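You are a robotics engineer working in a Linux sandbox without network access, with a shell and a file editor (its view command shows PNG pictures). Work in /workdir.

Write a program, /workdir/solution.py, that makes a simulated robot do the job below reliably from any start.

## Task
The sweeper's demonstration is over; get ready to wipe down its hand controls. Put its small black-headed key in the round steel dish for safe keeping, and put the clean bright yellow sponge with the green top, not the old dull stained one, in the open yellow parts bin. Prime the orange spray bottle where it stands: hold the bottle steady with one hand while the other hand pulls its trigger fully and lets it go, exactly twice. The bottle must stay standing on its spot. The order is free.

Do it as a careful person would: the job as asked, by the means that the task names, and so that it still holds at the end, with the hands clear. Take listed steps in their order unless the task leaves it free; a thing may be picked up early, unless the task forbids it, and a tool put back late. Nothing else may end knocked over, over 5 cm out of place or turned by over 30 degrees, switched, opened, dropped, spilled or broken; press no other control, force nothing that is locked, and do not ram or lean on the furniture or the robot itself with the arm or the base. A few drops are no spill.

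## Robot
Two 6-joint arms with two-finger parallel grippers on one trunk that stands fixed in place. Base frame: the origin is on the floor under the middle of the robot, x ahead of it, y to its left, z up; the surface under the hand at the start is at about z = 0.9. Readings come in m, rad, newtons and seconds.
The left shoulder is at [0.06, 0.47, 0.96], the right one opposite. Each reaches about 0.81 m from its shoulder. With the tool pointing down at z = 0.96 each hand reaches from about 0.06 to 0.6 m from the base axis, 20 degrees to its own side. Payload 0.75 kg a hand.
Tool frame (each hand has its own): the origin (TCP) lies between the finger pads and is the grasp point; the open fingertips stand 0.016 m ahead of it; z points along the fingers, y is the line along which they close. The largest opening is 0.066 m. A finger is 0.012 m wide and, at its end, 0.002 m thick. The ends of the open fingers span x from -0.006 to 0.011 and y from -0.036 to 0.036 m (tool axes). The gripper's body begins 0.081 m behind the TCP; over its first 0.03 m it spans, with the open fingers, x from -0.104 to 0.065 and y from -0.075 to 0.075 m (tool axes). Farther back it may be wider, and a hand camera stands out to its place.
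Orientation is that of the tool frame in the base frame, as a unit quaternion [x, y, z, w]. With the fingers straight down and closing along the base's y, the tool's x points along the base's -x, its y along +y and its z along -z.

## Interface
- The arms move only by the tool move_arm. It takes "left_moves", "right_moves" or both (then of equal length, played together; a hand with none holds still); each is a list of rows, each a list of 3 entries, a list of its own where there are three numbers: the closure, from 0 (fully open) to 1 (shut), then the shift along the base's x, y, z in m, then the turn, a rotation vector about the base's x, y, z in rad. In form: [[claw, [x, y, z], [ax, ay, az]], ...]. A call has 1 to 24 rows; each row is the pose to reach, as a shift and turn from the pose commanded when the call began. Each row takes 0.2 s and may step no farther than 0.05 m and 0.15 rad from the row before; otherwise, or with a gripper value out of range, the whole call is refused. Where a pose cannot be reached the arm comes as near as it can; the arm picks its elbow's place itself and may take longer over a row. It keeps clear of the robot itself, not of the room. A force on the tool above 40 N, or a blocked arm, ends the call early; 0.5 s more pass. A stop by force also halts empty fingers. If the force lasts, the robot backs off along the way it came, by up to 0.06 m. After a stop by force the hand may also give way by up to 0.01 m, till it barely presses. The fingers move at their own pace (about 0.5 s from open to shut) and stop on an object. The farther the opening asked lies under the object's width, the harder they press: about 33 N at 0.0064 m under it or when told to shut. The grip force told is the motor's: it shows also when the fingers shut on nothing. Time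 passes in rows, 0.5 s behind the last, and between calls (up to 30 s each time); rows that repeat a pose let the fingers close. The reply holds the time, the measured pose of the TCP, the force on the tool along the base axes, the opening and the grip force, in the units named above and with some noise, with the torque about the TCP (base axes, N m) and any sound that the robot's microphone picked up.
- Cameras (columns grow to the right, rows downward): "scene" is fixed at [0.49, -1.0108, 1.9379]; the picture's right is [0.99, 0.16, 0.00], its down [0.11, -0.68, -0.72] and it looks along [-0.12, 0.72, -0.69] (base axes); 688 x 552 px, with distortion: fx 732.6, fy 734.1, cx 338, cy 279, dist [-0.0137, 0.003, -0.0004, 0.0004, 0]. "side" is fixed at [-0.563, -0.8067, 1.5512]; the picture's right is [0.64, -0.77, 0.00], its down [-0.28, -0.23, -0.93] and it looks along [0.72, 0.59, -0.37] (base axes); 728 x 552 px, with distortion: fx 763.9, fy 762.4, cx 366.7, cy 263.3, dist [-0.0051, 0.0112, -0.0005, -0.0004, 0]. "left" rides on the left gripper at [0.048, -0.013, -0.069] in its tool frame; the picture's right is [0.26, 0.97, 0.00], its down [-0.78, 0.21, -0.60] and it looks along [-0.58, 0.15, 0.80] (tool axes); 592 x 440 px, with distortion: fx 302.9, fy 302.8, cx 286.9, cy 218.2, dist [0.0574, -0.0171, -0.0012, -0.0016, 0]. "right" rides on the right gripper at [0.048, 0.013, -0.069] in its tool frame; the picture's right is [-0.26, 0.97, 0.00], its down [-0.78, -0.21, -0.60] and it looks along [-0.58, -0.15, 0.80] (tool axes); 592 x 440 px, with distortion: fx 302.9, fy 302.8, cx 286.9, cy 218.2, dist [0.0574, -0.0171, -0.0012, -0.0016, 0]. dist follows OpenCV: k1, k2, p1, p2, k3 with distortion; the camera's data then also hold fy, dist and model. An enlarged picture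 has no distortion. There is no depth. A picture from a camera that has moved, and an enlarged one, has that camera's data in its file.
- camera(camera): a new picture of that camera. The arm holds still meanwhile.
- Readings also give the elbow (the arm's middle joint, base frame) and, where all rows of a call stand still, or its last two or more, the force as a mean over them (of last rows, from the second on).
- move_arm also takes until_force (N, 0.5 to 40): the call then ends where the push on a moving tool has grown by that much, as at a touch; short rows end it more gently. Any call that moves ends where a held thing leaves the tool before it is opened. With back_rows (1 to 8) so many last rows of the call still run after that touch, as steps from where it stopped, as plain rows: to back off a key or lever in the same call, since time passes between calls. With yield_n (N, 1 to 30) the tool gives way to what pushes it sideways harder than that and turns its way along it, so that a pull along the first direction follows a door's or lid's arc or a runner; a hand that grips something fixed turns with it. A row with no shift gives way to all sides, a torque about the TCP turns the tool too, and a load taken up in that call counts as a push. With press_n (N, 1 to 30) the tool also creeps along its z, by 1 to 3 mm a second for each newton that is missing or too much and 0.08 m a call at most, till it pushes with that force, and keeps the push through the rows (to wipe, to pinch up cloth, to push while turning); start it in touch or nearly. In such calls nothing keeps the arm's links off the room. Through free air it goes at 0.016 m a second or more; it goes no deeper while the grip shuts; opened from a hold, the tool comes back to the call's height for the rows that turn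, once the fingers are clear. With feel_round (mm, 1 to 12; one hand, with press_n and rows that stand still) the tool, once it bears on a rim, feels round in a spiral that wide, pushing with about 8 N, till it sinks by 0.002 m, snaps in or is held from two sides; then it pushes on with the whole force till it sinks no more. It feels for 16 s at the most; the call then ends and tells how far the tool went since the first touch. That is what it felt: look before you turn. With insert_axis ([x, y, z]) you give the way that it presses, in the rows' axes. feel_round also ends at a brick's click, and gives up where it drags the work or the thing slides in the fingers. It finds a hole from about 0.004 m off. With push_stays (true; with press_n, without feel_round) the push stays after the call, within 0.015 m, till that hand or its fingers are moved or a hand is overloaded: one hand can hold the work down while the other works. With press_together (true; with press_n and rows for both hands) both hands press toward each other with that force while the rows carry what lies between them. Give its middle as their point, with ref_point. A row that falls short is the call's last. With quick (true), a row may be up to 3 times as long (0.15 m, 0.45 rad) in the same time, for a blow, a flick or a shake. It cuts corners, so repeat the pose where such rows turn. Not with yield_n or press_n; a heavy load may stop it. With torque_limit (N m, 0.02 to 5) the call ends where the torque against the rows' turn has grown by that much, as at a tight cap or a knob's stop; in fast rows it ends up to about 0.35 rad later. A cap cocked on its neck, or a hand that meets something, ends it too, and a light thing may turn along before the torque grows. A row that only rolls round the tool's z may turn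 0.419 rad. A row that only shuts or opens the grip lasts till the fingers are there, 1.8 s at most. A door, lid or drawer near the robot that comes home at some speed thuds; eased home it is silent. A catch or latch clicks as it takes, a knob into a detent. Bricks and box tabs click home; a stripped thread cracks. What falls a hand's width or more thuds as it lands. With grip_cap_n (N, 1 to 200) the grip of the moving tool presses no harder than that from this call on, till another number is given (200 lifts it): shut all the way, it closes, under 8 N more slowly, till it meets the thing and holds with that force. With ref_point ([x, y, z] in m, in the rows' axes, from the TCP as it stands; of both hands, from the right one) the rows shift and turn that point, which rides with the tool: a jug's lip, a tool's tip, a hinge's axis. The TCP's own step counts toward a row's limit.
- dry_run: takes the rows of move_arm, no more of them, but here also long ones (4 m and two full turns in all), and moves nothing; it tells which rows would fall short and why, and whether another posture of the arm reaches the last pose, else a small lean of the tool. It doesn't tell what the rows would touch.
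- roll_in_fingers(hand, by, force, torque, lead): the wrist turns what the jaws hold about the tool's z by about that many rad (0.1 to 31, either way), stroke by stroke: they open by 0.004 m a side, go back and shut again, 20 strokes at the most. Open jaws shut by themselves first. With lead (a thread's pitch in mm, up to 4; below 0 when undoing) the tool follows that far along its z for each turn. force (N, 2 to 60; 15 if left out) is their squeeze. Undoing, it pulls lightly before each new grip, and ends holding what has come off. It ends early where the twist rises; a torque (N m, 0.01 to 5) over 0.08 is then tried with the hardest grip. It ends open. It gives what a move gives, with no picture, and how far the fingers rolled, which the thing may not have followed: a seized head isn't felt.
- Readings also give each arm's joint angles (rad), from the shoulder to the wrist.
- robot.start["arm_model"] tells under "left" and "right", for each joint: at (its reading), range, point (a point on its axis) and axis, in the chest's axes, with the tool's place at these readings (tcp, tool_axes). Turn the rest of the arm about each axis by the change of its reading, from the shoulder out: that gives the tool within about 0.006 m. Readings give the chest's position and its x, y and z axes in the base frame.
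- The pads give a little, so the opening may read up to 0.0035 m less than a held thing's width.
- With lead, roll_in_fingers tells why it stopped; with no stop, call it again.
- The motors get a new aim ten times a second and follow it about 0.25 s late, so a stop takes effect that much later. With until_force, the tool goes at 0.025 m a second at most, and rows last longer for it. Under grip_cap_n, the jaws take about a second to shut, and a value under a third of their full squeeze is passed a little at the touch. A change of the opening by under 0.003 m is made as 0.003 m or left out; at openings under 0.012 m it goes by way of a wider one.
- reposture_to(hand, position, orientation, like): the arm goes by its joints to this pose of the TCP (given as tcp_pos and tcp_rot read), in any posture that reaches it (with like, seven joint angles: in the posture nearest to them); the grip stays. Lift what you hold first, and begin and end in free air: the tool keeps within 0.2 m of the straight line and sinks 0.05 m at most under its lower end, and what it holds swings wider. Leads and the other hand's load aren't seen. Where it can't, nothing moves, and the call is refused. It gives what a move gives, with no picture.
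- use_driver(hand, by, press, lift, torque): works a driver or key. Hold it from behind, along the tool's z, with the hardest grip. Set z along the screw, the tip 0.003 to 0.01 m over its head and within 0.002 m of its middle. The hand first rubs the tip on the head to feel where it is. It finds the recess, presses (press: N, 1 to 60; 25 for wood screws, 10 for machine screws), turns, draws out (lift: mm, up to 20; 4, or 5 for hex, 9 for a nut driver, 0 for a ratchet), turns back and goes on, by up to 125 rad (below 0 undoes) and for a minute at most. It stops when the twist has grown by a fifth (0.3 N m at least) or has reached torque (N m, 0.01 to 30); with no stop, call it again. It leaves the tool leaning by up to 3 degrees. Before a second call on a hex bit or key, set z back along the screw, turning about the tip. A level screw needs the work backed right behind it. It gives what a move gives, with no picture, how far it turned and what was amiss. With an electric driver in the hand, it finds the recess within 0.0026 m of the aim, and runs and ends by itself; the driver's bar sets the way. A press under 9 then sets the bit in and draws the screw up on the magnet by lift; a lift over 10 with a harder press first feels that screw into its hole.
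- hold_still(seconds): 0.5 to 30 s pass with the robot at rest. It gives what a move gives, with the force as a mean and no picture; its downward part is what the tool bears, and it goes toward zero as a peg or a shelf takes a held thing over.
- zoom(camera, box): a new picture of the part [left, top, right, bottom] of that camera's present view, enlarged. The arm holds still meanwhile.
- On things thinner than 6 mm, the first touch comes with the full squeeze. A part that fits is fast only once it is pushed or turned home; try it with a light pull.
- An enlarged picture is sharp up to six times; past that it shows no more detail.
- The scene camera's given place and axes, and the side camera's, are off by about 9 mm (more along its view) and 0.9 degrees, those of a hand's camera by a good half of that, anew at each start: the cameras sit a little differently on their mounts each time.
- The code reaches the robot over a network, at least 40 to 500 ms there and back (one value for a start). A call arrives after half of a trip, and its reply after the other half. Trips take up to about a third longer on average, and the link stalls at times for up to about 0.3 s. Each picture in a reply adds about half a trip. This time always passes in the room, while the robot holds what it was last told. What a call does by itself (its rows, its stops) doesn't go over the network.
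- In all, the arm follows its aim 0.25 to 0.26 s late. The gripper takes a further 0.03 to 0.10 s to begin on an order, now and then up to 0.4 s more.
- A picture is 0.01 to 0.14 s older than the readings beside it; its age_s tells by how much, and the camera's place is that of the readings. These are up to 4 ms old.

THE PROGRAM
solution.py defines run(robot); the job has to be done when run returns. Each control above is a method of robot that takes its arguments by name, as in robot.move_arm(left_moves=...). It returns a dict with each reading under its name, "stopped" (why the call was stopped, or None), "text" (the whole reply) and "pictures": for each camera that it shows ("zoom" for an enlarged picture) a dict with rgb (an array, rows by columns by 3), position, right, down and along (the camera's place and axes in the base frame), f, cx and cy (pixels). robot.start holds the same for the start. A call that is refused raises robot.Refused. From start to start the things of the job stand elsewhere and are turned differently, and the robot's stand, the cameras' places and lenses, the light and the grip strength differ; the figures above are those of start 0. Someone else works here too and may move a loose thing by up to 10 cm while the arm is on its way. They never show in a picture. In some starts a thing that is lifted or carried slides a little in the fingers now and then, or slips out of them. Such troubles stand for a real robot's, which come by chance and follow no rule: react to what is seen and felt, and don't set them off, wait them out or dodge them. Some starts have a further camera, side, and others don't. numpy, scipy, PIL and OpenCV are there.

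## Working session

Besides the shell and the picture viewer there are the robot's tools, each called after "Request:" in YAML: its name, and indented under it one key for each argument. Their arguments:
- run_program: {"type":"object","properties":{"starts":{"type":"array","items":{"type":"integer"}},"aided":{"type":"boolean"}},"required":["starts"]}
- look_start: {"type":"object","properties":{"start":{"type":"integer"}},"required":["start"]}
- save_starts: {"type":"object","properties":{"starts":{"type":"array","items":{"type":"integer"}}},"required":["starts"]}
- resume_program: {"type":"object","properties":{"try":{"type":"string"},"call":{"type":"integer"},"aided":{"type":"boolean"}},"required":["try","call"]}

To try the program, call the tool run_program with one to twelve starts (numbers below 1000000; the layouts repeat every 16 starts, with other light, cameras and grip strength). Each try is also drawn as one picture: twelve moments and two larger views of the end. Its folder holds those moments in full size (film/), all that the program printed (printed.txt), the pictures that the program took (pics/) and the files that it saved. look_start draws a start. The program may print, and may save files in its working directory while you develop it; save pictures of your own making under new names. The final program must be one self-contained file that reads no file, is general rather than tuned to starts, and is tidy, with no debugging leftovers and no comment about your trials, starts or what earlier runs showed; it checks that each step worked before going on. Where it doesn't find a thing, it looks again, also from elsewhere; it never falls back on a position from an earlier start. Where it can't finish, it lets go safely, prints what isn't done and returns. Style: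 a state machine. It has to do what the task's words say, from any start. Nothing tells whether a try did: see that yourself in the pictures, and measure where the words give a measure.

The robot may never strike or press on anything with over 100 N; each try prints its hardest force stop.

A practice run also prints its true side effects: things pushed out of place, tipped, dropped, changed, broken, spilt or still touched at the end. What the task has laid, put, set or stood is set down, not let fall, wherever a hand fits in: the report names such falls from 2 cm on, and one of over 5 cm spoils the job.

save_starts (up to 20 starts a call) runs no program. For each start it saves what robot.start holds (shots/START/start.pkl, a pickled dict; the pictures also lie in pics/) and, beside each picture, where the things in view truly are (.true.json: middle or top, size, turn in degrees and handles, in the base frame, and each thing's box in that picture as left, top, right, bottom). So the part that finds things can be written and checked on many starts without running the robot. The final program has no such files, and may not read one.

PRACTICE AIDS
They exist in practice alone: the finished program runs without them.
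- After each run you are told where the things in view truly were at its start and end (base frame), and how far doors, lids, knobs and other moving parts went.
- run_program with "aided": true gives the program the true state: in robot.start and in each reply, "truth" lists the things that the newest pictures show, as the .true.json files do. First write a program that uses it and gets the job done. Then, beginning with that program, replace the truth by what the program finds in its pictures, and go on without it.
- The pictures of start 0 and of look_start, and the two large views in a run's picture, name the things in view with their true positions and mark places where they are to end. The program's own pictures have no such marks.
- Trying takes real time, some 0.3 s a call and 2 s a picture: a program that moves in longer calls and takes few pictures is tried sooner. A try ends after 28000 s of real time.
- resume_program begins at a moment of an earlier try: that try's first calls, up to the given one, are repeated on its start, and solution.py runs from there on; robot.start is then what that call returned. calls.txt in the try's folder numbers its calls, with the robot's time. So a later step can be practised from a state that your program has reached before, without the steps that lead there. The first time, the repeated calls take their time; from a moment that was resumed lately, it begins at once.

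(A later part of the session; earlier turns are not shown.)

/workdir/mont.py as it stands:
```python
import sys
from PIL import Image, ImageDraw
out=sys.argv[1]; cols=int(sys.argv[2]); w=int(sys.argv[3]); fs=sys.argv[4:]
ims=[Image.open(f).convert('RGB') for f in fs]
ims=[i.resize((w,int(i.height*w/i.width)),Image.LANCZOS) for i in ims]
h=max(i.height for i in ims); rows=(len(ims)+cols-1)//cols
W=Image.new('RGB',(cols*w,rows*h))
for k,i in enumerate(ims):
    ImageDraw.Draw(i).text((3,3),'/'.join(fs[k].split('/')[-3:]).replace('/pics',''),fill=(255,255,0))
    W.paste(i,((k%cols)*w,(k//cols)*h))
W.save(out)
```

View /tmp/s93.png

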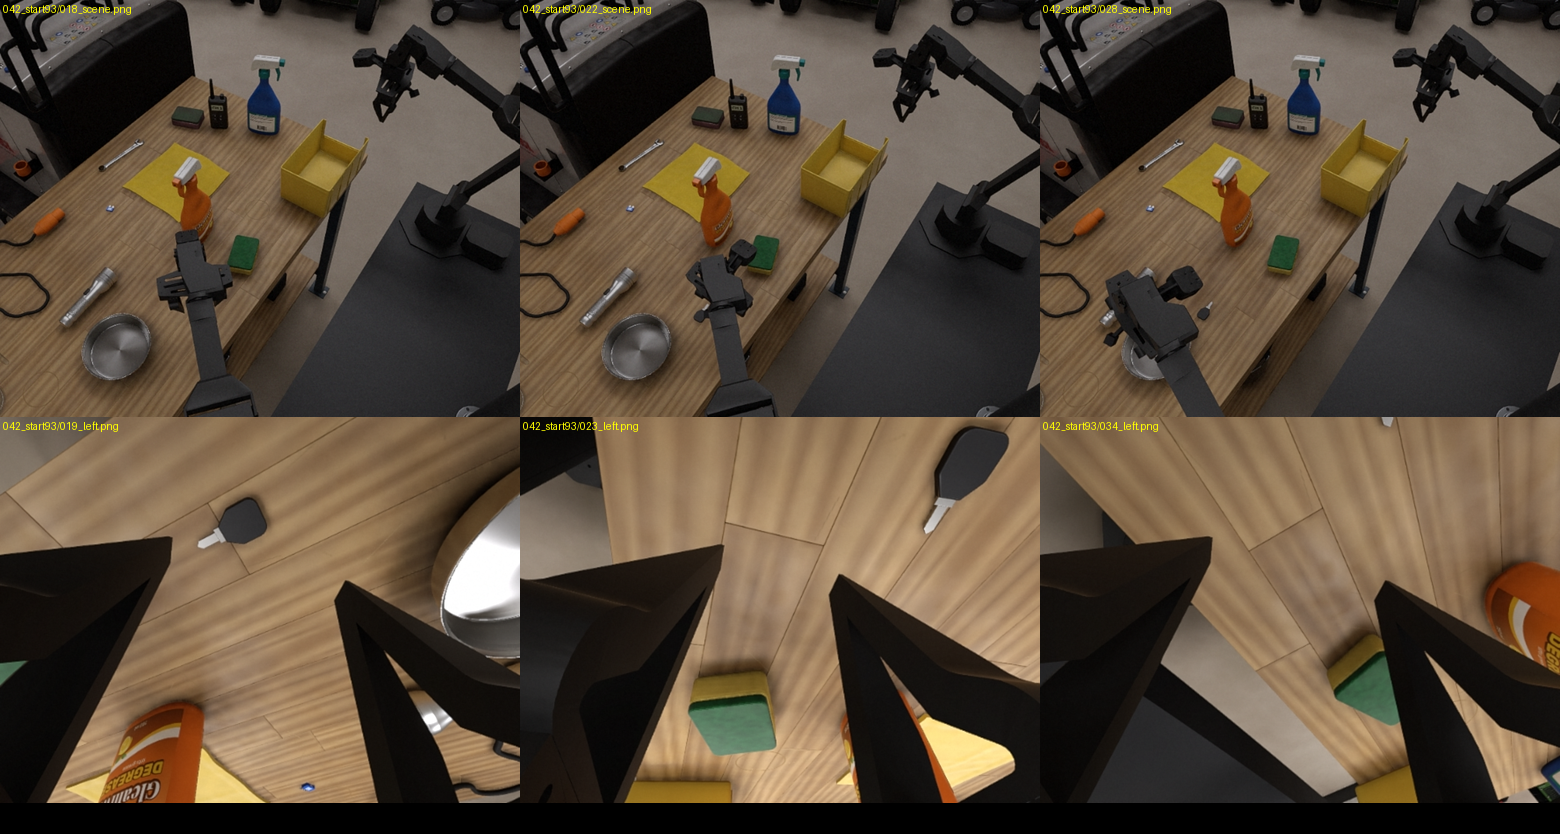

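```bash
cd /workdir && P=runs/042_start101/pics; python3 mont.py /tmp/s101.png 4 400 $P/000_scene.png $P/032_left.png $P/041_left.png $P/045_scene.png; python3 - <<'E'
import itertools
for s in [93,94,95,96,97,98,99,100,101,103,104,105]:
    calls=[l.split()[-1] for l in open(f'runs/042_start{s}/calls.txt') if l[0].isdigit()][-52:]
    print(s,''.join('m' if c=='move_arm' else '.' for c in calls))
E
for d in runs/040_* runs/041_*; do echo -n "$(grep -o click $d/printed.txt | wc -l) "; done; echo; cmp solution.py runs/042_start105/solution.py && echo same file
```

```text
93 .m..m.mm.mm..mm.mmmmmmm.m.m.mm.mmmmmmmmmmm.m..m.m.m.
94 ..m...m.mm.m.mm.m.mmmmmmm.mm..m.mmmmmmmmmmm.m.m.m.m.
95 m..m.mm.m.m.mmm.mmmmmmm.m..mm.mmmmmmmmmmm.m.m.m.m.m.
96 .m..m.mm.mm.m.m.mmmmmmm.m..mm.mmmmmmmmmmm.m.m.m.m.m.
97 m.mm.mm.mm.mmmmmmm.m.mmmmm.mm.mmmmmmmmmmm.m..m..m.m.
98 ..m.mmm.mm.mm.m.mmmmmmm..mmm.m.mmmmmmmmmmm..m.m.m.m.
99 .m.m..m.mm.m.m.m.mmmmmmm..m.m.mmmmmmmmmmm.m.m.m.m.m.
100 .mm.mmm.m.m.mm.mmmmmmm..mmm.m.mmmmmmmmmmm.m.m.m.m.m.
101 m.m..m.mmm.m..mmm.mmmmmmm.m..mm.mmmmmmmmmmm.m.m.m.m.
103 m.mm.mmmmm.mmmm.mmmmmmm..mm.m.mmmmmmmmmmm.m.m.m.m.m.
104 m..m.mm.mm..mmm.mmmmmmm.m.m.mmm.mmmmmmmmmmm.m.m.m.m.
105 .m.mm.mm.m.mm.mmmmmmm..mmm.mm.mmmmmmmmmmm.m.m.m.m.m.
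2 2 2 2 2 2 2 2 2 2 2 2 2 2 2 2 2 2 2 2 
same file
```

View /tmp/s101.png

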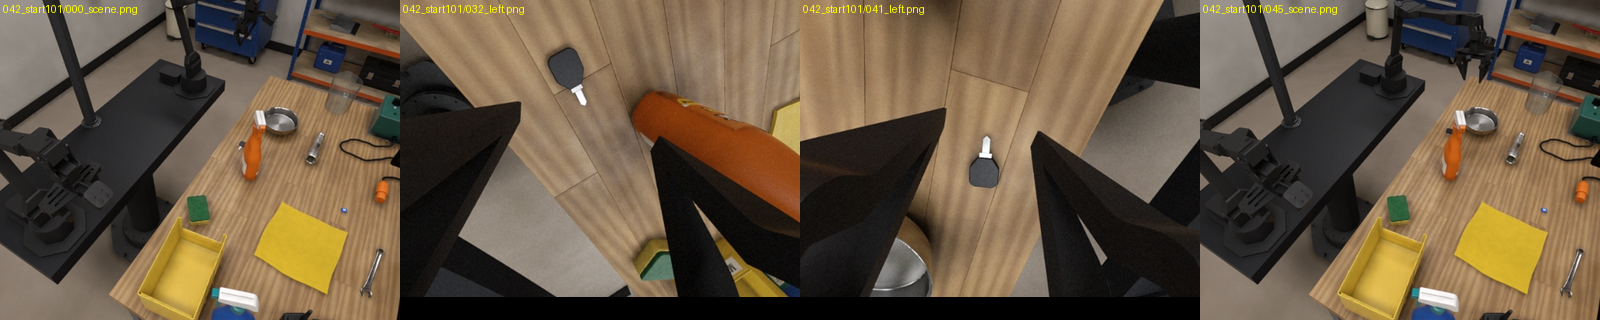

